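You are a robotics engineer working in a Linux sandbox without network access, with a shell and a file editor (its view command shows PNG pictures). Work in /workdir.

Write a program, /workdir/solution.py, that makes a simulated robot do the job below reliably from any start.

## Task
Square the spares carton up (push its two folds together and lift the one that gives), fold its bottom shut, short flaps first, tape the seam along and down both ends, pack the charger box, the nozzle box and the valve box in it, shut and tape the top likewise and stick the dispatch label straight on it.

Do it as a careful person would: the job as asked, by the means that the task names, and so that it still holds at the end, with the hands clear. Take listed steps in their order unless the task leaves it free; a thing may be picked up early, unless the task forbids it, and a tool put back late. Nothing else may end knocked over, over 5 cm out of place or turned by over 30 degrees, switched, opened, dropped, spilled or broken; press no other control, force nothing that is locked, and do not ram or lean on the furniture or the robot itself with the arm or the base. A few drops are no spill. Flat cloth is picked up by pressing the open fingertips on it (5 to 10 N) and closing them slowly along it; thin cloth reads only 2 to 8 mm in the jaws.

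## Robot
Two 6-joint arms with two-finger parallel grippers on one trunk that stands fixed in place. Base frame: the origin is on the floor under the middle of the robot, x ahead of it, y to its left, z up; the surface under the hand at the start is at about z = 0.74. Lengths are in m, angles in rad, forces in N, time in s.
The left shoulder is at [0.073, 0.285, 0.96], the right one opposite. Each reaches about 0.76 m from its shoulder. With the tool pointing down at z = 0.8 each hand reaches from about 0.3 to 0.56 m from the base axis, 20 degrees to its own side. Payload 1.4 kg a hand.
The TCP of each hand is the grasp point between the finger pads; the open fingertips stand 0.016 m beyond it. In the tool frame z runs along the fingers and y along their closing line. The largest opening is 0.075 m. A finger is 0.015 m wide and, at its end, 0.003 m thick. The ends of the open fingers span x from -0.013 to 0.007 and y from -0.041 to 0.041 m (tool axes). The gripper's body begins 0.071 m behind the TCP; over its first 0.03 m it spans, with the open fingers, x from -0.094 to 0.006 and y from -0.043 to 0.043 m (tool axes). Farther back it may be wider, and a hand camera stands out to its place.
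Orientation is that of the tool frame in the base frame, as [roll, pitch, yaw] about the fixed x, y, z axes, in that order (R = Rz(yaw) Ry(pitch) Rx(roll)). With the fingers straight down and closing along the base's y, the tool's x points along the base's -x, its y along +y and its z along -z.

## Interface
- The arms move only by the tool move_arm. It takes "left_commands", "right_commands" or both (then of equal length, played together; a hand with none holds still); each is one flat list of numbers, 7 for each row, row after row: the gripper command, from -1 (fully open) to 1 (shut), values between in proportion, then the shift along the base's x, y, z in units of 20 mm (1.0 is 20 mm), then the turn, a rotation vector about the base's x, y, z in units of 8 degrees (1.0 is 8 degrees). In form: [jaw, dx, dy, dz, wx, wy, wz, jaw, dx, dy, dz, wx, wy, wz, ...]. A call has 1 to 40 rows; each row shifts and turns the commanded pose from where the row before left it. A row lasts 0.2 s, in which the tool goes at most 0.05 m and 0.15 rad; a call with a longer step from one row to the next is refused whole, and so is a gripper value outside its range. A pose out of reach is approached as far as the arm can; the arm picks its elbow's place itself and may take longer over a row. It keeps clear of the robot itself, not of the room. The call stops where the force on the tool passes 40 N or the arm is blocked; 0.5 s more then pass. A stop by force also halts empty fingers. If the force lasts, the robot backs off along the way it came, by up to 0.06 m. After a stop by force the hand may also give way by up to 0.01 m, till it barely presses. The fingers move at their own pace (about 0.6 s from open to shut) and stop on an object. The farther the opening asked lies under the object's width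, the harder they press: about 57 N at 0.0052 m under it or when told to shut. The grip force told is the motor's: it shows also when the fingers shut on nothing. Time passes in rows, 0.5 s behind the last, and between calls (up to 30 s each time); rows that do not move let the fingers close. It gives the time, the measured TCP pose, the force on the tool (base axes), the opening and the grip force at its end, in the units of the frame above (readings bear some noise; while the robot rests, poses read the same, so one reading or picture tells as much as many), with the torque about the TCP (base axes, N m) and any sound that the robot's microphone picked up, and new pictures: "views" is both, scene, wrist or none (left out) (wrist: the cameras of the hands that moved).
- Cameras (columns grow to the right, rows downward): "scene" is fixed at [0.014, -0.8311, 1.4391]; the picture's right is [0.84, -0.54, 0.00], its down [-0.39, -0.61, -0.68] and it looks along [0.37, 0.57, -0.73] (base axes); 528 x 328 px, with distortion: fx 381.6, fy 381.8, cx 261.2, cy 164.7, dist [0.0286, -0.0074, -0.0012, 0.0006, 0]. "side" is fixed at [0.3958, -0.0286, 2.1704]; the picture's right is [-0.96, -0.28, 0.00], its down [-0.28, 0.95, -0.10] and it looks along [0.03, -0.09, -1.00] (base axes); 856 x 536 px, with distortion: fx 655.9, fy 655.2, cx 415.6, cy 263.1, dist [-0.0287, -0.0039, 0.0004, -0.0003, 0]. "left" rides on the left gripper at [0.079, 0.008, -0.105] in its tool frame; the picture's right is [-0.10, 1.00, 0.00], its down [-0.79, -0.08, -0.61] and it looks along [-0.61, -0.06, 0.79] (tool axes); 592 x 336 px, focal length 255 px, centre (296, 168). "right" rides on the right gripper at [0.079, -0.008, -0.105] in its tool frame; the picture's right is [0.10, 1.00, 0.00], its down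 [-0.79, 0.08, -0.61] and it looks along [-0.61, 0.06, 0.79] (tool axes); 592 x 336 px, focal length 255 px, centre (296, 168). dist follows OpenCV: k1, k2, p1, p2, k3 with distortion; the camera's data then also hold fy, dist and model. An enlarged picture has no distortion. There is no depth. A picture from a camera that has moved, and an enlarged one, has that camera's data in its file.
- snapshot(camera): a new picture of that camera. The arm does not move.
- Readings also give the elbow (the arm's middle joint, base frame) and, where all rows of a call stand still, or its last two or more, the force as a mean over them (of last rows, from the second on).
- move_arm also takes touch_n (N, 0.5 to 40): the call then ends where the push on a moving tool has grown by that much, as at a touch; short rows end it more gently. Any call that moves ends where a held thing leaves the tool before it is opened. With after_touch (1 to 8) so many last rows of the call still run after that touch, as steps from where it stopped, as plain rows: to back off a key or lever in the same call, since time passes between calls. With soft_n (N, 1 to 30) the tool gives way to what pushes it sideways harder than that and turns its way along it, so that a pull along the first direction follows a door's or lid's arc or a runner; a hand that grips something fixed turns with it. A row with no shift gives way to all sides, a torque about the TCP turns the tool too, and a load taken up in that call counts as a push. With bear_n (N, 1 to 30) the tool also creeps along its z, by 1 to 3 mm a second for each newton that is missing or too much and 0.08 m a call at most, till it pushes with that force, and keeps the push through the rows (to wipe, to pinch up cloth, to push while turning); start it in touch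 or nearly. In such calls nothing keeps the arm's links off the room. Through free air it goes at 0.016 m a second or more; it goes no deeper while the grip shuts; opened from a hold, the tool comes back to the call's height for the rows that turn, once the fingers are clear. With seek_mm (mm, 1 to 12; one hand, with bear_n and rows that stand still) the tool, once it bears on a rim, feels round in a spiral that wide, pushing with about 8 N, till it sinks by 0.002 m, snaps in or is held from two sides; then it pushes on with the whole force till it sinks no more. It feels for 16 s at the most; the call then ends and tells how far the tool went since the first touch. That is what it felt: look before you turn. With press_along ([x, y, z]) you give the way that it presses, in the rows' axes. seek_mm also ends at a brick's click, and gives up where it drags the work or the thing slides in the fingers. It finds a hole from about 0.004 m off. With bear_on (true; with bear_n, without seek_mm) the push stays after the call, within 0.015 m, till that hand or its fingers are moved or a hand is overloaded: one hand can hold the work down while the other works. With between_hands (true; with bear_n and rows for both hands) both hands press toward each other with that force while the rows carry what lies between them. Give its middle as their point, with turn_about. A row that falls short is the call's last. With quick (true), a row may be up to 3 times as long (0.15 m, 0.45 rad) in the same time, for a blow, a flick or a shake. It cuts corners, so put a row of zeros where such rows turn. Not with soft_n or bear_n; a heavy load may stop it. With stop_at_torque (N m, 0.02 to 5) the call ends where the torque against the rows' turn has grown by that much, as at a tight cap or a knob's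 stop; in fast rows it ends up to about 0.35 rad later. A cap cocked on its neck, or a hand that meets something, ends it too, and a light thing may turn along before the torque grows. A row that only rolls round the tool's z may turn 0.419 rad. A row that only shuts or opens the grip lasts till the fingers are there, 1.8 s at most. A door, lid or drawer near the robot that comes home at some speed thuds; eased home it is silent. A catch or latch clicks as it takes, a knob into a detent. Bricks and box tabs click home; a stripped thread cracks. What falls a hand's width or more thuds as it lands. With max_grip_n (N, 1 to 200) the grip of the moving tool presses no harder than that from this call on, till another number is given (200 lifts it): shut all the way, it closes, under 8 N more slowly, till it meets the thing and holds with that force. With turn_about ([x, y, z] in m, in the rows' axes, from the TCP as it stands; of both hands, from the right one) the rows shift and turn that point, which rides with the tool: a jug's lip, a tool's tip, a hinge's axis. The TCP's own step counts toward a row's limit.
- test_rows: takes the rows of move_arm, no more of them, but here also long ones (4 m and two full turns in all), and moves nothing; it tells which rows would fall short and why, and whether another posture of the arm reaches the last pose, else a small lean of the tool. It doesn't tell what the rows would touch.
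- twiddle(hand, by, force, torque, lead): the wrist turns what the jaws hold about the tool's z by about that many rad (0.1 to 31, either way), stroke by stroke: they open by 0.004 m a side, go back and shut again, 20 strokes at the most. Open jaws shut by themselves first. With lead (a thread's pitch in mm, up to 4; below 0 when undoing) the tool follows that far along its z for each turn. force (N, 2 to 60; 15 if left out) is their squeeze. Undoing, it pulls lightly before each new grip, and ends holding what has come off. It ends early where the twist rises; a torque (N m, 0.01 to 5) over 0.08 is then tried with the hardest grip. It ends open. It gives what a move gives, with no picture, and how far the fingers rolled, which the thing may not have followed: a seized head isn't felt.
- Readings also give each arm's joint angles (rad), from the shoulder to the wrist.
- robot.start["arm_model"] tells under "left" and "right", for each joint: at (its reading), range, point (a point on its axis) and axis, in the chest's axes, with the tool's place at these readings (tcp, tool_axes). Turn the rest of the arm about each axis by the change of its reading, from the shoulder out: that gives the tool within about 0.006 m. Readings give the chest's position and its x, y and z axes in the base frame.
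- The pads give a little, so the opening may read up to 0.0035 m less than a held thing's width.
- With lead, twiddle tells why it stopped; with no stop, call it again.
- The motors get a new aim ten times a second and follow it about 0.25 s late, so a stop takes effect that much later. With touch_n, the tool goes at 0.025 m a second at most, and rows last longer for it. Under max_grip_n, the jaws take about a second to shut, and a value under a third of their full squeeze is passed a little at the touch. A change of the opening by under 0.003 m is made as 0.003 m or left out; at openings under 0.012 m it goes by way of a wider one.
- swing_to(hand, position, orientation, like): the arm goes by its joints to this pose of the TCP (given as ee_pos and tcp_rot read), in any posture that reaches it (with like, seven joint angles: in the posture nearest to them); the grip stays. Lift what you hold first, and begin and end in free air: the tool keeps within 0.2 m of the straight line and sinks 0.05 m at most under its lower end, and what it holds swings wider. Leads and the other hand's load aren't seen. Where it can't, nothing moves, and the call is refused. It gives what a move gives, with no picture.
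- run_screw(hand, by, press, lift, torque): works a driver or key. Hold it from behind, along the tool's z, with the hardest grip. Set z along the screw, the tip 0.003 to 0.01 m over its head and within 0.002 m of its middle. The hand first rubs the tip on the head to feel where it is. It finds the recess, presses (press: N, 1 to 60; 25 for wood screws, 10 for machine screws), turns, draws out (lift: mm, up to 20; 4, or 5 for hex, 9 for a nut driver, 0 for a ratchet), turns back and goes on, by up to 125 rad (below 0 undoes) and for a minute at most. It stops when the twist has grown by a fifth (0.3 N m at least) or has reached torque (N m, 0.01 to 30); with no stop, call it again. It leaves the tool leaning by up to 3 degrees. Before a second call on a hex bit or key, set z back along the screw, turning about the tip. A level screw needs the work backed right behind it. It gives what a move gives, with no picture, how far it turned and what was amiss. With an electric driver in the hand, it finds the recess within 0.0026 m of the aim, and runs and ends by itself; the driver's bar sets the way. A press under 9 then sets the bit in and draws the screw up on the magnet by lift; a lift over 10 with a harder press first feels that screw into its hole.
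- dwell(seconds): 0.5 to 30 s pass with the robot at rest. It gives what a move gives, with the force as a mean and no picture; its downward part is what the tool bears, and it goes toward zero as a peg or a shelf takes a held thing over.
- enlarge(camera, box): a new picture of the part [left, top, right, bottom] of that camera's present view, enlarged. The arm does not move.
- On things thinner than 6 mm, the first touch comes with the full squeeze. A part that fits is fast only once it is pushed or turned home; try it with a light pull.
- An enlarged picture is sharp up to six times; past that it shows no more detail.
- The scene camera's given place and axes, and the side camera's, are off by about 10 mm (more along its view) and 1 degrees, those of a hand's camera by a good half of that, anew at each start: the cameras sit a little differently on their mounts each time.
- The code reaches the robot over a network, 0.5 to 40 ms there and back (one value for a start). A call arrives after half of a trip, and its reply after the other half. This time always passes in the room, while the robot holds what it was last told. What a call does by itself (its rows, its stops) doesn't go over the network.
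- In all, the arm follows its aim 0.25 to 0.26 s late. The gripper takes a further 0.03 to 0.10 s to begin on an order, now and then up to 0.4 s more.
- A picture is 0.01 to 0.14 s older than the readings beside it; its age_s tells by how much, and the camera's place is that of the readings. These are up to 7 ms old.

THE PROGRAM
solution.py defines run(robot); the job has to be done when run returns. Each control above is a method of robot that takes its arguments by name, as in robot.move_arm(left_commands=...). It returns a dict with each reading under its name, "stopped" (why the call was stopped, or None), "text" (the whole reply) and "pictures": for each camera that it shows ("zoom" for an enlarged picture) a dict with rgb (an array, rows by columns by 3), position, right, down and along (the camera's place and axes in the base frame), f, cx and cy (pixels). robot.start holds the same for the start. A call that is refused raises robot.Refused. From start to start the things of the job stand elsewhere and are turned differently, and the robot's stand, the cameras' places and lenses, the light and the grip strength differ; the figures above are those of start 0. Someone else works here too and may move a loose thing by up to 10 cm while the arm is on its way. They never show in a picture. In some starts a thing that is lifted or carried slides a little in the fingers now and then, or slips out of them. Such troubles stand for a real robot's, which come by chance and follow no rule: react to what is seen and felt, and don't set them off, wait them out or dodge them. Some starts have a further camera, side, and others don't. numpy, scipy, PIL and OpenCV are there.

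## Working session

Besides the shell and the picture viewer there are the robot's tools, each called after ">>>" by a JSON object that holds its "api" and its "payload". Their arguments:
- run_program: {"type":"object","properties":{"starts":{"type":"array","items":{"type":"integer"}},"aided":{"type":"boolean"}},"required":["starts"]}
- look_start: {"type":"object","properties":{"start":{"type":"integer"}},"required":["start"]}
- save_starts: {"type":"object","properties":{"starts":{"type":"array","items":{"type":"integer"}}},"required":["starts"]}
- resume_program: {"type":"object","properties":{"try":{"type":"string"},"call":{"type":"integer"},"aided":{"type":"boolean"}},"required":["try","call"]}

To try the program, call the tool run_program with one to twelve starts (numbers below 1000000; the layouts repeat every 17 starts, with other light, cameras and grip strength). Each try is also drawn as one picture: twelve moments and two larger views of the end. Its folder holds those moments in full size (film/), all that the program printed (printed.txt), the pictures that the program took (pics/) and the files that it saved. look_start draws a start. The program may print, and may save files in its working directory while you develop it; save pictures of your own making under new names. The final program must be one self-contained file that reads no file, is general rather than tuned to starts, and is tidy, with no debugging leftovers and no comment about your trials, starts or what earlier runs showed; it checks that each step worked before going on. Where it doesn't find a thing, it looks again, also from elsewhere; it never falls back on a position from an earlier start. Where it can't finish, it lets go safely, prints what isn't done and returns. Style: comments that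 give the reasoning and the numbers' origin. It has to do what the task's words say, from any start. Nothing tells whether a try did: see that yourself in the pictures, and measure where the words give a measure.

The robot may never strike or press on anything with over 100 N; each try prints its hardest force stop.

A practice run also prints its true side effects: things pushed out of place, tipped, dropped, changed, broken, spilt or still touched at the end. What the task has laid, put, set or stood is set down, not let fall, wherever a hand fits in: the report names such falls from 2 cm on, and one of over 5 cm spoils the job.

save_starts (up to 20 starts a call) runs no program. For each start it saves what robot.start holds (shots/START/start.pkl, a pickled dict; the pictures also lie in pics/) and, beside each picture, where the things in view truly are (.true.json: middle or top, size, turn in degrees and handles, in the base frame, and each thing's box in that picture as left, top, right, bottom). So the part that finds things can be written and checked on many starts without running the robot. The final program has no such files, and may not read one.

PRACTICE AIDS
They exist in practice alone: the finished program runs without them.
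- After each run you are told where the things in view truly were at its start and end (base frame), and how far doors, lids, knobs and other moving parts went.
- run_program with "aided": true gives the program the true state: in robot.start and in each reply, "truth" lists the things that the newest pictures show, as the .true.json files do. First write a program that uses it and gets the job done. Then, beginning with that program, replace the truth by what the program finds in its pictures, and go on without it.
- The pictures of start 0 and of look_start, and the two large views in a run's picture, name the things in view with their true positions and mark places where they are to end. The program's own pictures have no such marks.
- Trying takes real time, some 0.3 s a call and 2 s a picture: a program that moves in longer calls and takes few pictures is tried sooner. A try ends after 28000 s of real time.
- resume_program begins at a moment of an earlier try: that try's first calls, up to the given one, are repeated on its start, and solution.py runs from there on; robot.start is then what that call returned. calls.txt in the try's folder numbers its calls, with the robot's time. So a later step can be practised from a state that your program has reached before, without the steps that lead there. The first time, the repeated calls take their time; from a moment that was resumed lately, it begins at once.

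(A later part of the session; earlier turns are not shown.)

```bash
cd /workdir; sed -n 156,210p src/b_arm.py | head -0; sed -n 78,132p src/b_arm.py; cat src/c_vision.py src/d_things.py
```

```text
    """Kinematics of one arm, and what is known of its state."""

    def __init__(self, name):
        self.name = name
        self.side = 1 if name == "right" else -1
        self.mount = MOUNT * vec(1, -self.side, 1)
        self.error = np.zeros(18)
        self.q = self.aim = self.command = None     # measured joints, wanted joints, last commanded pose
        self.width = self.jaw = OPEN                # measured and wanted opening
        self.drift = np.zeros(6)                    # which way each joint last went, -1 to 1
        self.bias = np.zeros(6)                     # what is left of the joints' lag, near one pose
        self.push, self.unsure = np.zeros(3), False     # unsure: the command is only an estimate
        self.let_go()

    def let_go(self):
        """Forget the held thing: its spheres, its weight (N) and middle, and the point that pushes (tool axes)."""
        self.cargo, self.weight, self.weight_at, self.point = np.zeros((0, 4)), 0.0, np.zeros(3), Z * TIP

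    def holds(self):
        return self.width > self.jaw + 0.0012

    def chain(self, q):
        """TCP, tool axes, and the joints' places and axes as the readings have them; q may be a stack.
        After the joints' places come the forearm's bend and the fifth joint's motor, which stands out from the wrist."""
        s = self.side
        q = np.moveaxis(np.asarray(q, float), -1, 0)
        R1 = spin(Z, s * q[0])
        R2, R3, R4 = (R1 @ spin(Y, a) for a in np.cumsum([q[1], q[2] - np.pi / 2, q[3]], axis=0))
        R5 = R4 @ spin(Z, -s * (q[4] - np.pi / 2))
        R6 = R5 @ spin(X, s * q[5])
        shoulder = self.mount + R1[..., 0] * SHOULDER
        elbow = shoulder + R2[..., 2] * UPPER
        wrist = elbow + R3 @ FORE
        knuckle = wrist + R4[..., 0] * WRIST
        places = np.stack([self.mount + 0 * elbow, shoulder, elbow, wrist, knuckle, knuckle, elbow + R3 @ vec(0.05, 0, 0.05), knuckle + R4[..., 2] * 0.06], -2)
        axes = np.stack([s * R1[..., 2], R1[..., 1], R1[..., 1], R1[..., 1], -s * R4[..., 2], s * R5[..., 0]], -2)
        return knuckle + R6 @ HAND, R6 @ TOOL_AXES, places, axes

    def solve(self, p, R):
        """Inverse of chain (elbow up): the joint angles, and how much reach is to spare."""
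        s, fore = self.side, norm(FORE)
        knuckle = p - R @ TOOL_AXES.T @ HAND - self.mount
        pan = np.arctan2(knuckle[1], knuckle[0])
        R6 = spin(Z, -pan) @ R @ TOOL_AXES.T
        pitch = (np.arctan2(-R6[2, 0], R6[0, 0]) + 2) % (2 * np.pi) - 2
        yaw = np.arcsin(np.clip(R6[1, 0], -1, 1))
        rest = spin(Z, -yaw) @ spin(Y, -pitch) @ R6
        out, up = norm(knuckle[:2]) - SHOULDER - WRIST * np.cos(pitch), knuckle[2] + WRIST * np.sin(pitch)
        span = np.hypot(out, up)
        bend = np.arccos(np.clip((span ** 2 - UPPER ** 2 - fore ** 2) / (2 * UPPER * fore), -1, 1))
        q2 = np.arctan2(out, up) - np.arctan2(fore * np.sin(bend), UPPER + fore * np.cos(bend))
        q3 = bend + np.arctan2(FORE[2], FORE[0])
        q = vec(s * pan, q2, q3, pitch - q2 - q3 + np.pi / 2, np.pi / 2 - s * yaw, s * np.arctan2(rest[2, 1], rest[1, 1]))
        return q, UPPER + fore - span


# ---------------------------------------------------------------------------------------------
# Seeing: models made of convex parts are laid over the pictures, and fitted by their outlines
# ---------------------------------------------------------------------------------------------

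FIXED_SPREAD = np.repeat([0.012, 0.018], 3)     # a fixed camera is off by about 10 mm and 1 degree
# Hue (degrees), saturation and brightness of each paint. Glare pales a colour but keeps its hue.
PAINTS = {"card": ((23, 52), (0.17, 2), 0.10), "table": ((95, 182), (0.10, 2), 0.05),
          "blue": ((209, 245), (0.24, 2), 0.20), "orange": ((6, 27), (0.30, 2), 0.20),
          "red": ((-25, 12), (0.28, 2), 0.15), "roll": ((22, 46), (0.36, 2), 0.12),
          "white": ((-999, 999), (-1, 0.19), 0.50)}


def ramp(value, at, width):
    return np.clip((value - at) / width + 0.5, 0, 1)


def sample(image, uv, outside=0.0):
    return map_coordinates(image, [uv[..., 1], uv[..., 0]], order=1, cval=outside)


class View:
    """One picture (without distortion), and the posture that the robot had in it."""

    def __init__(self, camera, picture, arms, errors):
        self.camera, self.arms, self.errors = camera, arms, errors
        self.rgb = np.asarray(picture["rgb"], np.uint8)
        self.size = np.array(self.rgb.shape[1::-1])
        self.f, self.middle = picture["f"], vec(picture["cx"], picture["cy"])
        self.postures = {name: (arm.q, arm.width) for name, arm in arms.items()}
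        self.place = np.array(picture["position"], float)
        self.axes = Rotation.from_matrix(np.column_stack([picture[k] for k in ("right", "down", "along")])).as_matrix()
        if camera in arms:      # a hand's camera is kept in tool axes
            p, R = arms[camera].chain(arms[camera].q)[:2]
            self.place, self.axes = (self.place - p) @ R, R.T @ self.axes
        self.maps, self.screens = {}, []        # screens: the other things, which may hide what is sought

    def pose(self, error=None):
        e = self.errors[self.camera] if error is None else error
        place, axes = self.place + e[-6:-3], matrix(e[-3:]) @ self.axes
        if self.camera in self.arms:
            p, R, _ = self.arms[self.camera].true(self.postures[self.camera][0], e)
            return p + R @ place, R @ axes
        return place, axes

    def project(self, points, pose=None):
        place, axes = pose or self.pose()
        local = (points - place) @ axes
        return self.middle + self.f * local[..., :2] / np.maximum(local[..., 2:], 1e-3)

    def paint(self, name):
        """How much each pixel looks like this paint, 0 to 1; "thing" is all that is not table."""
        if name == "thing":
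            return 1 - self.paint("table")
        if name not in self.maps:
            hue, saturation, value = cv2.split(cv2.cvtColor(cv2.GaussianBlur(self.rgb / np.float32(255), (0, 0), 0.7), cv2.COLOR_RGB2HSV))
            hue = (hue + 60) % 360 - 60
            (h0, h1), (s0, s1), v0 = PAINTS[name]
            self.maps[name] = (ramp(hue, h0, 6) * ramp(hue, h1, -6) * ramp(saturation, s0, 0.08)
                               * ramp(saturation, s1, -0.08) * ramp(value, v0, 0.08))
        return self.maps[name]

    def sees(self, points, border=4):
        """Which points lie in the picture with nothing in front of them."""
        place, axes = pose = self.pose()
        if "robot" not in self.maps:
            u, v = np.meshgrid(*[np.arange(2, n + 4, 4) for n in self.size])
            rays = unit(np.dstack([(np.dstack([u, v]) - self.middle) / self.f, np.ones(u.shape)]) @ axes.T)
            spheres = np.vstack([self.arms[name].spheres(q, width, False) for name, (q, width) in self.postures.items()]
                                + [beads((-0.04, 0, 0.75), (-0.04, 0, 1.5), 0.05, 0.05, 14)])
            depth = np.full(u.shape, 9.0)
            for centre, radius in zip(spheres[:, :3] - place, spheres[:, 3] + 0.002):
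                if norm(centre) > radius + 0.03:    # nearer than that is the camera's own stalk
                    depth[rays @ centre > np.sqrt(centre @ centre - radius ** 2)] = norm(centre) - radius
            if self.camera in self.arms:            # the rail of the fingers crosses the bottom of a hand's picture
                depth[(v > 252) & (np.abs(u - self.middle[0]) < 200)] = 0
            self.maps["robot"] = depth
        uv = self.project(points, pose)
        cell = (np.clip(uv, 0, self.size - 1) // 4).astype(int)
        seen = ((uv > border) & (uv < self.size - 1 - border)).all(-1) & (self.maps["robot"][cell[..., 1], cell[..., 0]] > norm(points - place))
        return seen & ~np.any([block.hides(place, points) for block in self.screens], axis=0)

    def contrast(self, a, b):
        """How clearly an edge shows along the lines from a to b (rows of points), summed over those that are in view.
        Each counts from -0.4 (no edge) to 0.6."""
        if "slope" not in self.maps:
            shade = np.log(cv2.GaussianBlur(np.float32(self.rgb[..., 0]), (0, 0), 1.0) + 15)
            self.maps["slope"] = [cv2.Sobel(shade, -1, *order) / 8 for order in ((1, 0), (0, 1))]
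        points = a[..., None, :] + np.linspace(0.06, 0.94, 16)[:, None] * (b - a)[..., None, :]
        uv = self.project(points)
        across = unit(uv[..., -1:, :] - uv[..., :1, :] + 1e-9)[..., ::-1] * vec(1, -1)
        slope = np.abs(sum(sample(m, uv) * across[..., k] for k, m in enumerate(self.maps["slope"])))
        return ((slope / (slope + 0.03) - 0.4) * self.sees(points)).sum(-1)

    def outline(self, parts):
        """Points along the visible outlines of parts [(corners, paint)], about 7 pixels apart.
        Each is a mix of two corners (a row of weights), with its outward direction and its paint."""
        place, _ = pose = self.pose()
        corners = np.vstack([c for c, _ in parts])
        cones, weights, normals, paints, first = [], [], [], [], 0
        for points, paint in parts:
            # The faces of the hull of a part and the camera that meet at the camera graze the part's outline.
            hull = ConvexHull(np.vstack([points, place]), qhull_options="QJ")
            grazing = (hull.simplices == len(points)).any(1)
            cones.append((hull.equations[grazing, :3], paint))
            for (i, j, _), normal in zip(np.sort(hull.simplices[grazing]), cones[-1][0]):
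                count = min(int(self.f * norm(unit(points[i] - place) - unit(points[j] - place)) / 7 + 0.5), 30)
                mix = np.zeros((count, len(corners)))
                mix[:, first + i] = (np.arange(count) + 0.5) / max(count, 1)
                mix[:, first + j] = 1 - mix[:, first + i]
                weights += [mix]
                normals += [normal] * count
                paints += [paint] * count
            first += len(points)
        weights, normals, paints = np.vstack(weights), np.reshape(normals, (-1, 3)), np.array(paints, str)
        points = weights @ corners
        keep = self.sees(points)
        for pixels in (1.5, 4):     # no other part of the same paint may lie just outside
            rays = unit(points - place) + normals * pixels / self.f
            for planes, paint in cones:
                keep &= ~((rays @ planes.T < 0).all(1) & (paints == paint))
        return weights[keep], normals[keep], paints[keep]

    def edges(self, uv, outward, paints, reach):
        """Seek the end of the paint within reach pixels of each point; gives how far out it lies, and whether it was found."""
        span = int(reach.max(initial=0)) + 4
        steps = np.arange(-span, span + 1)
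        line = uv[:, None] + steps[:, None] * outward[:, None]
        amount = np.zeros(line.shape[:2])
        for paint in set(paints):
            amount[paints == paint] = sample(self.paint(paint), line[paints == paint], np.nan)
        inside = (amount[:, :-6] + amount[:, 1:-5] + amount[:, 2:-4]) / 3
        outside = (amount[:, 4:-2] + amount[:, 5:-1] + amount[:, 6:]) / 3
        drop, far = np.nan_to_num(inside - outside), np.abs(steps[3:-3]) / reach[:, None]
        best = np.argmax(np.where(far <= 1, drop - 0.3 * far, -9), 1)
        found, offset = drop[np.arange(len(uv)), best] > 0.5, steps[3:-3][best].astype(float)
        # Finer than a pixel: the colour's share of the inside colour, summed across the edge.
        for _ in range(2):
            line = uv[:, None] + (offset[:, None] + np.arange(-2.5, 2.6, 0.5))[..., None] * outward[:, None]
            colour = np.stack([sample(self.rgb[..., k].astype(np.float32), line) for k in range(3)], -1)
            colour = colour - 0.8 * colour.mean(-1, keepdims=True)      # shadows hug edges, so brightness counts little
            colour = colour - colour[:, -2:].mean(1, keepdims=True)
            step = colour[:, :2].mean(1, keepdims=True)
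            share = np.clip((colour * step).sum(-1) / ((step ** 2).sum(-1) + 1), 0, 1)
            offset += np.clip(share[:, 2:-2].sum(1) * 0.5 - 1.75, -1, 1)
        return offset, found


class Fit(dict):
    """Fitted values by name. Of the outline's points, seen are in view and count lie on an edge; support is their share."""
    support, count, seen = 0.0, 0, 0

    def merit(self):
        return self.support * min(self.count, 150)


def fit(views, model, guess, spread, reaches=(0.02, 0.012, 0.006, 0.004, 0.003)):
    """Fit the values named in spread so that the outlines of model(values) lie on edges in all views.
    A camera's name among them stands for that camera's errors. Each round seeks edges within its reach (m)."""
    sizes = [np.size(s) for s in spread.values()]
    names, scale = np.repeat(list(spread), sizes), np.hstack(list(spread.values()))

    def unpack(x):
        changes = np.split(x * scale, np.cumsum(sizes)[:-1])
        return Fit(guess, **{k: guess[k] + d.reshape(np.shape(guess[k])) for k, d in zip(spread, changes)})

    def corners(values):
        return np.vstack([c for c, _ in model(values)])

    cameras = {view.camera for view in views}
    x = np.zeros(len(scale))
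    for reach in reaches:
        values = unpack(x)
        parts, now = model(values), corners(values)
        nudged = [unpack(x + 0.01 * e) for e in np.eye(len(x))]
        moved = [None if name in cameras else corners(v) for name, v in zip(names, nudged)]
        rows, misses, ranges, seen = [np.zeros((0, len(x)))], [[]], [[]], 0
        for view in views:
            if view.camera in spread:
                view.errors[view.camera][:] = values[view.camera]
            pose = view.pose()
            weights, normals, paints = view.outline(parts)
            uv, outward = view.project(weights @ now, pose), unit((normals @ pose[1])[:, :2])
            pixels = np.clip(reach * view.f / norm(weights @ now - pose[0]), 2.5, 50)
            offset, found = view.edges(uv, outward, paints, pixels)
            weights, outward, uv, seen = weights[found], outward[found], uv[found], seen + len(found)
            row = np.zeros((len(uv), len(x)))
            for i, name in enumerate(names):
                if name == view.camera:
                    row[:, i] = ((view.project(weights @ now, view.pose(nudged[i][name])) - uv) * outward).sum(1) / 0.01
                elif name not in cameras:
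                    row[:, i] = ((view.project(weights @ moved[i], pose) - uv) * outward).sum(1) / 0.01
            rows.append(row), misses.append(offset[found]), ranges.append(pixels[found])
        J, miss, slack = np.vstack(rows), np.hstack(misses), np.hstack(ranges) / 4
        step = np.zeros(len(x))
        for widen in (4, 2, 1, 1):
            # Points far off count less. Neighbours share their errors, so one counts as 3 pixels unsure.
            weight = 1 / (9 + slack ** 2) / (1 + ((miss - J @ step) / (slack * widen)) ** 2)
            step = np.linalg.solve(J.T @ (J * weight[:, None]) + np.eye(len(x)), J.T @ (miss * weight) - x)
        x = x + step
    result = unpack(x)
    result.count = int((np.abs(miss - J @ step) < np.maximum(3.5 * slack - 0.7, 1.5)).sum())
    result.support, result.seen = result.count / max(seen, 1), seen
    for camera in cameras & set(spread):
        views[0].errors[camera][:] = result[camera]
    return result


def search(views, model, guess, span, twist, step=0.012):
    """The x, y and yaw within span and twist of guess at which the model's paint best fills its outline and ends there."""
    parts, middle = model(guess), vec(guess["x"], guess["y"], 0)
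    shifts = np.stack(np.meshgrid(*[np.arange(-span, span + 1e-6, step)] * 2, [0]), -1).reshape(-1, 1, 3)
    turns = np.arange(-twist, twist + 1, 5)
    scores = np.zeros((len(turns), len(shifts)))
    for view in views:
        weights, normals, paints = (a[::2] for a in view.outline(parts))
        points, pose = weights @ np.vstack([c for c, _ in parts]) - middle, view.pose()
        for i, angle in enumerate(turns):
            for out in vec(-2, -0.8, 0.8, 2) * step:
                uv = view.project(middle + shifts + (points + out * normals) @ turn(Z, angle).T, pose)
                for paint in set(paints):
                    scores[i] -= np.sign(out) * sample(view.paint(paint), uv[:, paints == paint], 0.3).sum(1) / max(len(points), 20)
    i, j = np.unravel_index(scores.argmax(), scores.shape)
    return dict(guess, x=guess["x"] + shifts[j, 0, 0], y=guess["y"] + shifts[j, 0, 1], yaw=guess["yaw"] + turns[i])


CELL = 0.004
PLAN = np.stack(np.meshgrid(np.arange(0.05, 0.95, CELL), np.arange(-0.95, 0.6, CELL), indexing="ij"), -1)


def plan_view(views, paint, height):
    """A map of the table from above: how much of the paint the views show on a level plane, and how many see each cell."""
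    points = np.dstack([PLAN, np.full(PLAN.shape[:2], height)])
    total, count = np.zeros((2,) + PLAN.shape[:2])
    for view in views:
        # Grazing views smear tall things far across the plane.
        seen = view.sees(points) & (unit(points - view.pose()[0])[..., 2] < -0.4)
        total[seen] += sample(view.paint(paint), view.project(points[seen]))
        count += seen
    return total / np.maximum(count, 1), count


def rectangles(views, paint, height, size, rim=0.012, allowed=True, wanted=3):
    """The best places [(score, x, y, yaw)] for a level rectangle of this paint, with none of it on a rim round it."""
    amount, count = plan_view(views, paint, height)
    evidence = np.float32((2 * amount - 1) * (count > 0))
    reach = int((norm(size) / 2 + 1.5 * rim) / CELL)
    offsets = np.stack(np.meshgrid(*[np.arange(-reach, reach + 1) * CELL] * 2, indexing="ij"), -1)
    yaws, scores = np.arange(-180, 0, 6), []
    for yaw in yaws:
        beyond = (np.abs(offsets @ turn(Z, yaw)[:2, :2]) - np.divide(size, 2)).max(-1)
        inner, outer = beyond < 0, (beyond >= 0) & (beyond < rim)
        scores.append(cv2.filter2D(evidence, -1, np.float32(0.6 * inner / inner.sum() - 0.4 * outer / outer.sum()), borderType=cv2.BORDER_CONSTANT))
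    best, which = np.where(allowed, np.max(scores, 0), -1), np.argmax(scores, 0)
    found = []
    for _ in range(wanted):
        cell = np.unravel_index(best.argmax(), best.shape)
        found.append((best[cell], *PLAN[cell], yaws[which[cell]]))
        best[norm(PLAN - PLAN[cell]) < min(size)] = -1
    return found


# ---------------------------------------------------------------------------------------------
# The things of the job, with their sizes as measured
# ---------------------------------------------------------------------------------------------

LENGTH, WIDTH, BOARD, FLAP = 0.24, 0.17, 0.0035, 0.087      # inside length and width of the carton
SHORT_WALL, LONG_WALL = 0.093, 0.101                        # the long flaps hinge one board higher
FLAPS = ("left end", "right end", "near", "far")                 # two short flaps, then two long ones


class Carton:
    """The carton from its values: x, y, yaw, shear (the angle at its left fold) and the upper flaps' angles.

    u runs along its length to the robot's right, w across it away from the robot. It is either "lying" on a long
    wall, with the end that will be the upper one toward the robot, or stands on its other end, which may be "sealed".
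    Own axes: u, across, and along the tube toward the upper flaps. Flaps stand at 0 and are shut at 90."""

    def __init__(self, values):
        self.values = values
        self.yaw, self.shear, self.lying, self.sealed = (values[key] for key in ("yaw", "shear", "lying", "sealed"))
        self.foot = LONG_WALL / 2 + (BOARD / 2 if self.sealed else FLAP)        # from the middle to the end that it stands on
        self.u = heading(self.yaw)
        self.w = np.cross(Z, self.u)
        if self.lying:
            self.axes, height = np.column_stack([self.u, Z, -self.w]), BOARD + WIDTH / 2 * sin(self.shear)
        else:
            self.axes, height = np.column_stack([self.u, self.w, Z]), self.foot
        self.centre = vec(values["x"], values["y"], TABLE + height)
        self.top = self.centre + Z * (LONG_WALL + BOARD) / 2        # the middle of the shut top

    def wall(self, name):
        """A wall's middle, its direction along, its inward normal, its length and its height."""
        u, v, n = self.axes.T
        slant = u * cos(self.shear) + v * sin(self.shear)
        sign = -1 if name in FLAPS[::2] else 1
        if name in FLAPS[:2]:
            inward = -sign * np.cross(slant, n)
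            return self.centre + sign * u * LENGTH / 2 - inward * BOARD / 2, slant, inward, WIDTH, SHORT_WALL
        return self.centre + sign * (slant * WIDTH / 2 + v * BOARD / 2), u, -sign * v, LENGTH, LONG_WALL

    def flap(self, name, angle=None, end=1):
        """A flap's hinge, its direction from the hinge to its edge, and the normal along which it is folded."""
        middle, _, inward, _, height = self.wall(name)
        n, a = self.axes[:, 2] * end, self.values[name] if angle is None else angle
        return middle + n * height / 2, n * cos(a) + inward * sin(a), inward * cos(a) - n * sin(a)

    def blocks(self, *without):
        """Its walls and flaps, but for these upper flaps."""
        blocks = []
        for name in FLAPS:
            middle, along, inward, length, height = self.wall(name)
            blocks.append(Block(middle, np.column_stack([along, self.axes[:, 2], inward]), (length, height, BOARD)))
            for end, angle in ((1, None), (-1, 90 * self.sealed))[name in without:]:
                hinge, out, normal = self.flap(name, angle, end)
                blocks.append(Block(hinge + out * FLAP / 2, np.column_stack([along, out, normal]), (length - 0.004, FLAP, BOARD)))
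        return blocks

    def points(self):
        """Points 3 cm apart all over its boards."""
        return np.vstack([block.spheres(0.02)[:, :3] for block in self.blocks()] + [block.corners() for block in self.blocks()])

    def but(self, **changes):
        return Carton(dict(self.values, **changes))


def carton_model(values):
    return [(block.corners(), "card") for block in Carton(values).blocks()]


def flat_carton(x, y, yaw):
    return dict(dict.fromkeys(FLAPS, 0.0), x=x, y=y, yaw=yaw, shear=2.2, lying=True, sealed=False)


def placed(values, offset, size):
    """A block that stands on the table, offset (along, across) from the place in values."""
    axes = turn(Z, values["yaw"])
    return Block(vec(values["x"], values["y"], values.get("floor", TABLE) + size[2] / 2) + axes @ vec(*offset, 0), axes, size)


def top_face(block):
    return block.corners()[1::2]


BOXES = {"charger box": ((0.105, 0.055, 0.040), "blue"), "nozzle box": ((0.085, 0.045, 0.032), "orange"),
         "valve box": ((0.070, 0.050, 0.036), "white")}
LABEL, FEEDER, FEEDER_BACK = (0.114, 0.076), (0.118, 0.120, 0.075), 0.026   # the label's yaw points from its barcode to the feeder's back
LEAFLET = vec(0.193, 0.42, 0.265)                                           # a tent, its yaw from its front to its back


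def box_parts(name, centre, axes):
    size, paint = BOXES[name]
    block = Block(centre, axes, size)
    # A white box's sides look dark in the shade, so only its top counts as white.
    return [(top_face(block) if paint == "white" else block.corners(), paint)]


def box_block(values):
    return placed(values, (0, 0), BOXES[values["name"]][0])


def box_model(values):
    block = box_block(values)
    return [(block.corners(), "thing")] + box_parts(values["name"], block.centre, block.axes)


def feeder_model(values):
    return [(placed(values, (FEEDER_BACK, 0), FEEDER).corners(), "thing"), (top_face(placed(values, (0, 0), (*LABEL, FEEDER[2]))), "white"),
            (top_face(placed(values, (0, 0), (*LABEL, FEEDER[2]))), "thing")]


def leaflet_front(values):
    depth, width, height = LEAFLET
    axes = turn(Z, values["yaw"]) @ turn(Y, np.degrees(np.arctan2(depth / 2, height)))
    return Block(placed(values, (-depth / 4, 0), LEAFLET).centre, axes, (0.002, width, np.hypot(depth / 2, height)))


def leaflet_model(values):
    return [(leaflet_front(values).corners(), "white")]


# The tape gun's own axes: forward along the handle, toward the side that leads when taping, and along the roll.
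# It lies on the table with the third pointing down.
HANDLE = Block((-0.095, 0.0175, 0), np.eye(3), (0.126, 0.022, 0.027))
ROLL, ROLL_RADIUS, HUB_RADIUS, GUN_HALF = vec(0.031, -0.007, 0), 0.054, 0.036, 0.029
ROLLER, ROLLER_RADIUS = vec(0.136, 0.053, 0), 0.012
CIRCLE = np.array([heading(a) for a in range(0, 360, 15)])
GUN_SPHERES = np.vstack([beads((-0.148, 0.0175, 0), (-0.04, 0.0175, 0), 0.017, 0.017, 7),
                         [[*(ROLL + 0.03 * c + Z * z), 0.025] for c in CIRCLE[::3] for z in (-0.006, 0.006)],
                         beads(ROLLER - Z * 0.018, ROLLER + Z * 0.018, 0.012, 0.012, 3),
                         beads((0.11, 0.035, -0.015), (0.11, 0.035, 0.015), 0.015, 0.015, 2), [[-0.04, -0.022, 0.018, 0.016]]])


def gun_parts(origin, axes):
    """The handle, the roll, and the hub that shows on one face of the roll."""
    parts = [(HANDLE.corners(), "red"), (np.vstack([ROLL + ROLL_RADIUS * CIRCLE + Z * z for z in (-0.025, 0.025)]), "roll"),
             (ROLL + HUB_RADIUS * CIRCLE - Z * 0.025, "red")]
    return [(origin + corners @ axes.T, paint) for corners, paint in parts]


def lying_gun(values):
    return vec(values["x"], values["y"], TABLE + GUN_HALF), frame(-Z, heading(values["yaw"]))


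def gun_model(values):
    return gun_parts(*lying_gun(values))


MODELS = dict(dict.fromkeys(BOXES, box_model), feeder=feeder_model, leaflet=leaflet_model, gun=gun_model, carton=carton_model)


def obstacle(name, values):
    """The blocks that the arms have to keep clear of."""
    if name == "carton":
        return Carton(values).blocks()
    if name == "leaflet":
        return [leaflet_front(values), placed(values, (LEAFLET[0] / 4, 0), LEAFLET * vec(0.5, 1, 1))]
    if name == "feeder":
        return [placed(values, (FEEDER_BACK, 0), FEEDER), Block(vec(values["x"], values["y"], TABLE + FEEDER[2]), turn(Z, values["yaw"]), (*LABEL, 0.002))]
    if name == "gun":
        return [placed(values, (-0.095, -0.0175), (0.126, 0.024, 0.045)), placed(values, (0.02, 0.007), (0.135, 0.11, 0.058)),
                placed(values, (0.115, -0.04), (0.07, 0.05, 0.058))]
    return [box_block(values)]
```

```bash
cd /workdir; cat src/e_look.py src/j_label.py src/z_job.py
```

```text
# ---------------------------------------------------------------------------------------------
# Keeping track of the bench
# ---------------------------------------------------------------------------------------------

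PARKED = vec(-0.3, -1.0, 2.2, 1.3, 1.57, 0)     # drawn back over its own mount, out of the fixed cameras' way
BODY = [Block((-0.04, 0, 1.1), np.eye(3), (0.16, 0.16, 0.9)), Block((0.055, 0, 0.87), np.eye(3), (0.23, 0.91, 0.05))]   # pole and plate
# Till the bench has been seen, the arms stay above anything low on it, and off its far part where tall things stand.
UNSEEN = [Block((0.5, 0, TABLE), np.eye(3), (0.6, 2, 0.2)), Block((0.9, 0, 0.8), np.eye(3), (0.72, 2, 0.6))]
NEAR_SPREAD = dict(x=0.02, y=0.02, yaw=8)
LOOSE = ("gun", *BOXES)


class Bench:
    """The robot, its cameras, and where everything is believed to be."""

    def __init__(self, robot):
        self.rig = Rig(robot)
        self.arms = self.rig.arms
        pictures = robot.start["pictures"]
        self.errors = {name: self.arms[name].error if name in HANDS else np.zeros(6) for name in pictures}
        self.first = {name: View(name, picture, self.arms, self.errors) for name, picture in pictures.items()}
        self.things, self.unseen, self.table_edge = {}, UNSEEN, None
        self.packed, self.taped = [], 0     # the boxes in the carton, and how many seams are taped
        self.taken = None                   # what a hand has taken up: its name, the hand, where it lay, and the pick
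        self.maybe = []                     # other values that the carton may have, should the present step go wrong
        self.gun_home = self.gun_left = None

    def other(self, hand):
        return self.arms[HANDS[hand == "left"]]

    def blocks(self, *without):
        return BODY + self.unseen + [b for name, values in self.things.items() if name not in without for b in obstacle(name, values)]

    def travel(self, hand, goal, *without, **options):
        self.rig.travel(hand, goal, self.blocks(*without), **options)

    def park(self, *hands):
        for hand in hands:
            if norm(self.arms[hand].aim - PARKED) > 0.1:
                self.travel(hand, PARKED)

    def room(self, points, *without):
        """The least gap from each set of points to the things on the bench."""
        spheres = np.concatenate([points, 0 * points[..., :1]], -1)
        return np.min([block.gap(spheres).min(-1) for block in self.blocks(*without)], axis=0)

    def eases(self, hand, ways, *without, touched=(), beside=None):
        """How well a hand can take each of these waypoints: 1 with 0.3 rad and 15 mm to spare, below 0 not at all.
        Its fingertips may touch the blocks in touched; the other hand takes the waypoints in beside meanwhile."""
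        arm, other = self.arms[hand], self.other(hand)
        q, spare = map(np.array, zip(*map(arm.joints, ways)))
        strain = vec(*[norm(arm.give(posture) @ way.push) if way.push.any() else 0 for posture, way in zip(q, ways)])
        ease = np.minimum(arm.ease(q, spare) / 0.3, 1 - (strain - 0.7 * STRAIN) / STRAIN * 1.5)
        if ease.max() < -0.3:
            return ease - 3
        gap = self.rig.clearance(hand, q, self.blocks(*without), ways[0].jaw, touched)
        if beside:
            gap = np.minimum(gap, sphere_gap(arm.bulk(ways), other.bulk(beside)) - 0.015)       # both arms stray
        return np.minimum(np.minimum(ease, gap / 0.015), 1) - 3 * (ease < -0.3)

    def comfort(self, *arguments, **options):
        return self.eases(*arguments, **options).min()

    def plan_turns(self, hand, path, options, cartons, beside=None):
        """Tool axes for each waypoint of path(axes), from the options [(cost, axes)], so that the hand has room beside
        the carton (as it is at each waypoint) and turns little. Gives them, and the least ease on the way."""
        costs, axes = map(np.array, zip(*options))
        paths = [path([R] * len(cartons)) for R in axes]
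        apart = np.arccos(np.clip((np.einsum("aij,bij->ab", axes, axes) - 1) / 2, -1, 1))
        total, eases, before = np.zeros(len(axes)), [], []
        for i, carton in enumerate(cartons):
            eases.append(self.eases(hand, [p[i] for p in paths], "carton", touched=carton.blocks(), beside=beside and beside[i] and [beside[i]]))
            through = total + 0.5 * apart + 3 * apart ** 2
            before.append(through.argmin(1))
            total = through.min(1) + costs + (1 - eases[-1]) ** 2
        chosen = [total.argmin()]
        for links in before[:0:-1]:
            chosen.insert(0, links[chosen[0]])
        return axes[chosen], min(ease[i] for ease, i in zip(eases, chosen))

    @staticmethod
    def choose(score, options):
        """Of the options (each with its cost first), the one that scores best after its cost, and its score."""
        best, best_score, best_net = None, -np.inf, -np.inf
        for cost, *option in sorted(options, key=lambda o: o[0]):
            if 1 - cost <= best_net:
                break
            value = score(*option)
            if value - cost > best_net:
                best, best_score, best_net = option, value, value - cost
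        return best, best_score

    def snap(self, hand):
        """A picture from a hand's camera. It is older than its readings, so the arm has to be at rest."""
        for _ in range(3):
            before = self.arms[hand].q
            picture = self.rig.call("snapshot", camera=hand)["pictures"][hand]
            if np.abs(self.arms[hand].q - before).max() < 0.002:
                break
            self.rig.call("dwell", seconds=0.5)
        return View(hand, picture, self.arms, self.errors)

    def zooms(self, point, radius):
        """Enlarged pictures round a point, from each fixed camera that has it in view."""
        views = []
        for name, view in self.first.items():
            uv = view.project(point)
            if name not in HANDS and ((uv > 0) & (uv < view.size)).all():
                half = min(view.f * radius / norm(point - view.place) / view.size[1], 0.5) * view.size
                uv = np.clip(uv, half, view.size - half)
                reply = self.rig.call("enlarge", camera=name, box=[int(v) for v in (*(uv - half), *(uv + half))])
                views.append(View(name, reply["pictures"]["zoom"], self.arms, self.errors))
        return views

    def vantages(self, hand, target, distances, heights=(45, 60, 78)):
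        """Free postures in which the hand's camera has the target in the upper part of its picture, above the fingers."""
        arm, camera = self.arms[hand], self.first[hand]
        postures = []
        for distance in distances:
            for height in heights:
                for around in range(0, 360, 20):
                    sight = heading(around) * cos(height) - Z * sin(height)
                    for roll in range(-90, 91, 30):
                        R = frame(sight, heading(around - 90)) @ turn(Z, roll) @ turn(X, -8) @ camera.axes.T
                        q, spare = arm.joints(Way(target - sight * distance - R @ camera.place, R))
                        if arm.ease(q, spare) > 0.1 and abs(q[0]) < 1.5:
                            postures.append(q)
        postures = np.reshape(postures, (-1, 6))
        postures = postures[self.rig.clearance(hand, postures, self.blocks()) > 0.035]
        if not len(postures):
            raise Trouble(f"the {hand} hand finds no place to look from")
        return postures

    def look(self, hand, target, distance=0.3, count=1, heights=(45, 60, 78), side=np.zeros(3)):
        """Pictures of the target from count places: the handiest one (on this side), and then others well apart from it."""
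        arm = self.arms[hand]
        postures = self.vantages(hand, target, (distance, distance * 1.25), heights)
        p, R, _ = arm.true(postures)
        sights = unit(target - p - R @ self.first[hand].place)
        views, cost = [], 8 * np.maximum(sights @ side, -0.6)
        for _ in range(count):
            best = np.argmin(cost + norm(postures - arm.aim))
            self.travel(hand, postures[best])
            views.append(self.snap(hand))
            cost += 8 * np.maximum(0, 0.6 - norm(sights - sights[best]))
        return views

    def find_flat(self, views):
        """The flat carton: a tan rectangle whose upper layer has its slots 35 mm from the middle, toward the left fold."""
        size = (LENGTH + WIDTH, LONG_WALL + 2 * FLAP)
        score, x, y, yaw = rectangles(views, "card", TABLE + 0.008, size, 0.03, wanted=1)[0]
        return flat_carton(x, y, yaw) if score > 0.35 else None

    def slots_first(self, views, values):
        """The flat carton's values, turned by half a turn if its slots lie on the other side."""
        carton, dark = Carton(values), []
        for along in (-0.035, 0.035):
            points = carton.centre + Z * 0.006 + np.outer(np.r_[-0.12:-0.06:8j, 0.06:0.12:8j], carton.w) + carton.u * along
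            lines = points[:, None] + np.linspace(-0.012, 0.012, 25)[:, None] * carton.u
            shades = np.vstack([sample(np.float32(v.rgb[..., 0]), v.project(lines[v.sees(points)])) for v in views])
            dark.append(np.mean(1 - shades.min(1) / (np.median(shades, axis=1) + 1)))
        return dict(values, yaw=wrap(values["yaw"] + 180 * (dark[1] > dark[0])))

    def calibrate(self):
        """Find the errors of both arms and all cameras, with the flat carton as the target."""
        self.park(*HANDS)
        middle = vec(0.45, -0.2, TABLE)
        views = self.zooms(middle, 1.0)
        carton = self.find_flat(views) or self.find_flat(views + self.look("right", middle, 0.4, 3))
        if not carton:
            raise Trouble("the flat carton was not found")
        middle = Carton(carton).centre
        self.park(*HANDS)
        views = self.zooms(middle, 0.3)
        for hand in HANDS[::-1]:
            # Twelve postures as unlike as can be show each joint's error to about 2 mm at the fingers.
            postures = self.vantages(hand, middle, (0.28, 0.36, 0.44), (38, 50, 65, 80))
            chosen = [postures[np.argmin(norm(postures - self.arms[hand].aim))]]
            while len(chosen) < 12:
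                chosen.append(postures[np.argmax(np.min([norm((postures - q) * vec(2, 1.5, 1, 1, 1, 0.7)) for q in chosen], 0))])
            while chosen:
                self.travel(hand, chosen.pop(np.argmin(norm(chosen - self.arms[hand].aim))))
                views.append(self.snap(hand))
            self.park(hand)
        spread = dict(x=0.03, y=0.03, yaw=6, **{v.camera: ERROR_SPREAD if v.camera in HANDS else FIXED_SPREAD for v in views})
        for reaches in ((0.05, 0.04, 0.025, 0.012), (0.05, 0.025, 0.012, 0.006, 0.004, 0.003)):
            carton = fit(views, carton_model, dict(carton, **{name: 0 * e for name, e in self.errors.items()}), spread, reaches)
            support, carton = carton.support, self.slots_first(views, flat_carton(carton["x"], carton["y"], carton["yaw"]))
        return (carton, views) if support > 0.7 else (None, views)

    def candidates(self, name, views):
        """Rough places at which a thing may be, from maps of its paint."""
        if name == "leaflet":
            return [search(views[::4], leaflet_model, dict(x=0.8, y=-0.2, yaw=0), 0.22, 35, 0.02)]
        if name == "gun":
            found = rectangles(views, "red", TABLE + 0.038, (0.126, 0.028), wanted=2)
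            return [dict(zip("xy", vec(x, y, 0) - frame(-Z, heading(a)) @ HANDLE.centre), yaw=a)
                    for _, x, y, yaw in found for a in (yaw, yaw + 180)]
        if name == "feeder":
            found = rectangles(views, "white", TABLE + FEEDER[2], LABEL, wanted=4)
            return [dict(x=x, y=y, yaw=a) for _, x, y, yaw in found for a in (yaw, yaw + 180)]
        size, paint = BOXES[name]
        found = rectangles(views, paint, TABLE + size[2], size[:2], allowed=self.clear_of(name), wanted=4)
        return [dict(name=name, x=x, y=y, yaw=a) for _, x, y, yaw in found for a in (yaw, yaw + 90)]

    def clear_of(self, name):
        """The cells of the map that lie over the table and under no other thing."""
        points = np.dstack([PLAN, np.full(PLAN.shape[:2], TABLE + 0.07), np.zeros(PLAN.shape[:2])])
        gaps = [b.gap(points) for other in ("leaflet", "feeder", "gun") if other != name and other in self.things
                for b in obstacle(other, self.things[other])]
        return (np.min(gaps + [PLAN[..., 0] - self.table_edge], 0) > 0.015)

    def find(self, name, views):
        """Find a thing anywhere in these views; None if nothing fits well."""
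        for view in views:
            view.screens = BODY
        fits = [fit(views, MODELS[name], guess, NEAR_SPREAD) for guess in self.candidates(name, views)]
        best = max(fits, key=Fit.merit)
        return best if best.support > 0.35 and best.count > 25 else None

    def refit(self, name, views, *variants, **spread):
        """Bring a thing's values up to date, from the last ones or variants of them. If it was moved, it is sought 13 cm round.
        Gives whether it was found."""
        model, spread = MODELS[name], dict(NEAR_SPREAD, **spread)
        guesses = [dict(self.things[name], **variant) for variant in variants or [{}]]
        for view in views:
            view.screens = self.blocks(name)
        best = max((fit(views, model, guess, spread) for guess in guesses), key=Fit.merit)
        if best.support < 0.6 and best.seen > 20:
            best = max([best] + [fit(views, model, search(views, model, guess, 0.13, 40), spread) for guess in guesses], key=Fit.merit)
        if name == "carton" and not best["lying"]:
            best = fit(views, model, self.read_flaps(views, best), dict(spread, shear=5 * (not best["sealed"])))
        if best.support > (0.3 if best.count > 100 else 0.4) and best.count > 20:
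            self.things[name] = best
        return self.things[name] is best

    def read_flaps(self, views, values):
        """The carton's values with its upper flaps' angles measured by their free edges, which show even against other card."""
        angles = np.arange(-70, 126, 1.5)
        for name in FLAPS[::-1]:
            carton = Carton(values)
            _, along, _, length, _ = carton.wall(name)
            hinge, out, normal = carton.flap(name, angles[:, None])
            score, edge = -np.abs(angles - values[name]) / 12, out * (FLAP - 0.001)
            for view in views:
                screens, view.screens = view.screens, view.screens + carton.blocks(name)
                for side in (-1, 1):
                    ends = [hinge + normal * side * BOARD / 2 + along * s * (length / 2 - 0.002) for s in (-1, 1)]
                    score += view.contrast(ends[0] + edge, ends[1] + edge) + 0.3 * sum(view.contrast(end + 0.3 * edge, end + edge) for end in ends)
                # Where a flap would show against the table or the room, the paint has to be card.
                face = hinge + (out * FLAP * 0.85)[:, None] + np.linspace(-0.45, 0.45, 16)[:, None] * along * length
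                score -= (view.sees(face) * (1 - sample(view.paint("card"), view.project(face)))).sum(1)
                view.screens = screens
            if score.max() > 10:        # a flap that is hidden keeps its last value
                values = dict(values, **{name: angles[score.argmax()]})
        return values

    def centre(self, name):
        return np.mean([block.centre for block in obstacle(name, self.things[name])], axis=0)

    def glance(self, target, *hands):
        """A last look before a touch, from where the hands are: has somebody moved the target or a thing near it?
        Small changes of the target are taken over."""
        views = [self.snap(hand) for hand in hands] + self.zooms(self.centre(target), 0.3)
        near = [name for name in self.things if name in LOOSE and norm(self.centre(name) - self.centre(target)) < 0.45]
        for name in dict.fromkeys([target] + near):
            before = self.things[name]
            if not self.refit(name, views) and name == target:
                raise Trouble(f"the {name} is not where it was")
            after, self.things[name] = self.things[name], self.things[name] if name == target else before
            shift = np.hypot(after["x"] - before["x"], after["y"] - before["y"])
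            if shift > 0.015 or abs(after["yaw"] - before["yaw"]) > 12 if name == target else shift > 0.03 and after.count > 50:
                self.things[name] = after
                raise Trouble(f"the {name} was moved")

    def see_held(self, hand, grasp, parts):
        """Measure how a thing sits in the jaws: it can slide along them and turn about their closing line. Gives the grasp as it is."""
        def model(values):
            origin, axes = held(values)
            return parts(p + R @ origin, R @ axes)

        arm = self.arms[hand]
        views = [self.snap(hand)] + self.zooms(arm.here().p, 0.2)
        if not arm.holds():
            raise Trouble(f"the {hand} hand has lost its hold")
        p, R, _ = arm.true()
        for view in views:
            view.screens = self.blocks()
        spread = dict(slid=vec(0.015, 0.001, 0.008), turned=vec(0.02, 0.15, 0.02))
        best = max((fit(views, model, dict(grasp, slid=grasp["slid"] + X * d), spread) for d in (0, 0.02, 0.04, -0.02)), key=Fit.merit)
        self.note_gun(best, views, hand)
        return best if best.support > 0.35 else grasp

    def refresh(self, *names):
        """Look for these things anew, each with the hand on its side."""
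        for hand in HANDS:
            own = [name for name in names if (name == "gun") == (hand == "right")]
            for count in (2, 3):
                if own:
                    middle = np.mean([self.centre(name) for name in own], axis=0)
                    views = self.look(hand, middle, 0.32, count) + self.zooms(middle, 0.3)
                    own = [name for name in own if not self.refit(name, views)]
            for name in own:
                self.things[name] = self.find(name, views) or self.things[name]

    def survey(self):
        """Calibrate, then find the table's edge and everything on the table."""
        for _ in range(3):      # a poor fit means that the carton was moved meanwhile
            carton, views = self.calibrate()
            if carton:
                break
        else:
            raise Trouble("the cameras could not be calibrated")
        self.things["carton"] = carton
        for view in views:
            view.maps.pop("robot", None)
        middle = Carton(carton).centre
        views = views[::2] + self.zooms(middle, 1.0)
        covered = (plan_view(views, "table", TABLE)[0] + plan_view(views, "card", TABLE)[0])[:, np.abs(PLAN[0, :, 1] - middle[1]) < 0.45]
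        self.table_edge = PLAN[np.argmax(np.median(covered, axis=1) > 0.6), 0, 0]
        for hand, names, spots in (("right", ("leaflet", "gun"), [(0.45, -0.6), (0.65, -0.3)]),
                                   ("left", ("feeder", *BOXES), [(0.35, 0.12), (0.55, 0.15)])):
            for count in (1, 3):
                missing = [name for name in names if name not in self.things]
                if missing:
                    views += [v for spot in spots for v in self.look(hand, vec(*spot, TABLE), 0.36, count)]
                for name in missing:
                    found = self.find(name, views)
                    if found:
                        self.things[name] = found
            self.park(hand)
        missing = [name for name in MODELS if name not in self.things]
        if missing:
            raise Trouble("not found: " + ", ".join(missing))
        self.unseen = []



# ---------------------------------------------------------------------------------------------
# The label
# ---------------------------------------------------------------------------------------------

NIP = 0.014         # the fingertips come this far over the label's end; 20 mm of it stand out from the feeder


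def label_model(values):
    return [(top_face(placed(values, (0, 0), (*LABEL, values["height"]))), "white")]


def nipping(point, yaw, pitch, skew, roll, jaw=None):
    """One finger above the label and one below, their tips at this point; the label leaves them along yaw, pitched down."""
    return tip_at(point, turn(Z, yaw) @ turn(Y, pitch) @ pointing(skew, 90, roll), jaw)


class Labeller(Packer):
    """Takes the label off its feeder and sticks it on."""

    def see_label(self, views):
        for view in views:
            view.screens = self.blocks("feeder")
        return fit(views, label_model, dict(self.things["feeder"], height=FEEDER[2]), dict(NEAR_SPREAD, height=0.004))

    @staticmethod
    def peeling(label, pitch, skew, roll):
        along = heading(label["yaw"])
        way = nipping(vec(label["x"], label["y"], TABLE + label["height"]) - along * (LABEL[0] / 2 - NIP), label["yaw"], pitch, skew, roll, 0.026)
        return [way.shifted(-0.05 * along), way.shifted(-0.025 * along), way, way.shifted(Z * 0.03, 0), way.shifted(Z * 0.1, 0)]


# ---------------------------------------------------------------------------------------------
# The job
# ---------------------------------------------------------------------------------------------

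class Job(Labeller):
    """Takes the steps in their order, and picks up again after a mishap."""

    def get_clear(self):
        """Both hands draw back, the right one first as the left may be steadying the carton. What is still carried is put back;
        what has slipped out is sought under the hand."""
        self.rig.call("dwell", seconds=1.5)     # fingers that have lost their hold shut meanwhile
        name, hand, values, pick = self.taken or [None] * 4
        if name and not (self.arms[hand].weight and self.arms[hand].holds()):
            arm = self.arms[hand]
            x, y, _ = arm.here().p + arm.here().R @ arm.weight_at
            self.things[name], self.taken = dict(values, x=x, y=y), None
            arm.let_go()
        for arm in list(self.arms.values())[::-1]:
            with suppress(Trouble):
                if arm.holds() and not arm.weight:
                    self.rig.grip(arm.name, min(arm.width + 0.035, OPEN))
                self.rig.move(speed=0.06, **{arm.name: arm.here().back(0.03).shifted(Z * 0.025)})
        for arm in list(self.arms.values()) * 2:
            with suppress(Trouble):
                if not arm.weight:
                    self.park(arm.name)
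        if self.taken:
            self.return_gun() if name == "gun" else self.put_box(hand, values, *pick[1:])
            self.park(hand)

    def take_stock(self):
        """See how things stand after a mishap."""
        self.refresh(*[name for name in LOOSE if name in self.things])
        self.keep_home()
        self.see_carton({}, *self.maybe, shear=10 * (not self.carton.sealed))

    def attempt(self, step, tries=4):
        for _ in range(tries):
            try:
                return step()
            except Trouble as trouble:
                last = trouble
                self.get_clear()
                self.take_stock()
        raise last
```

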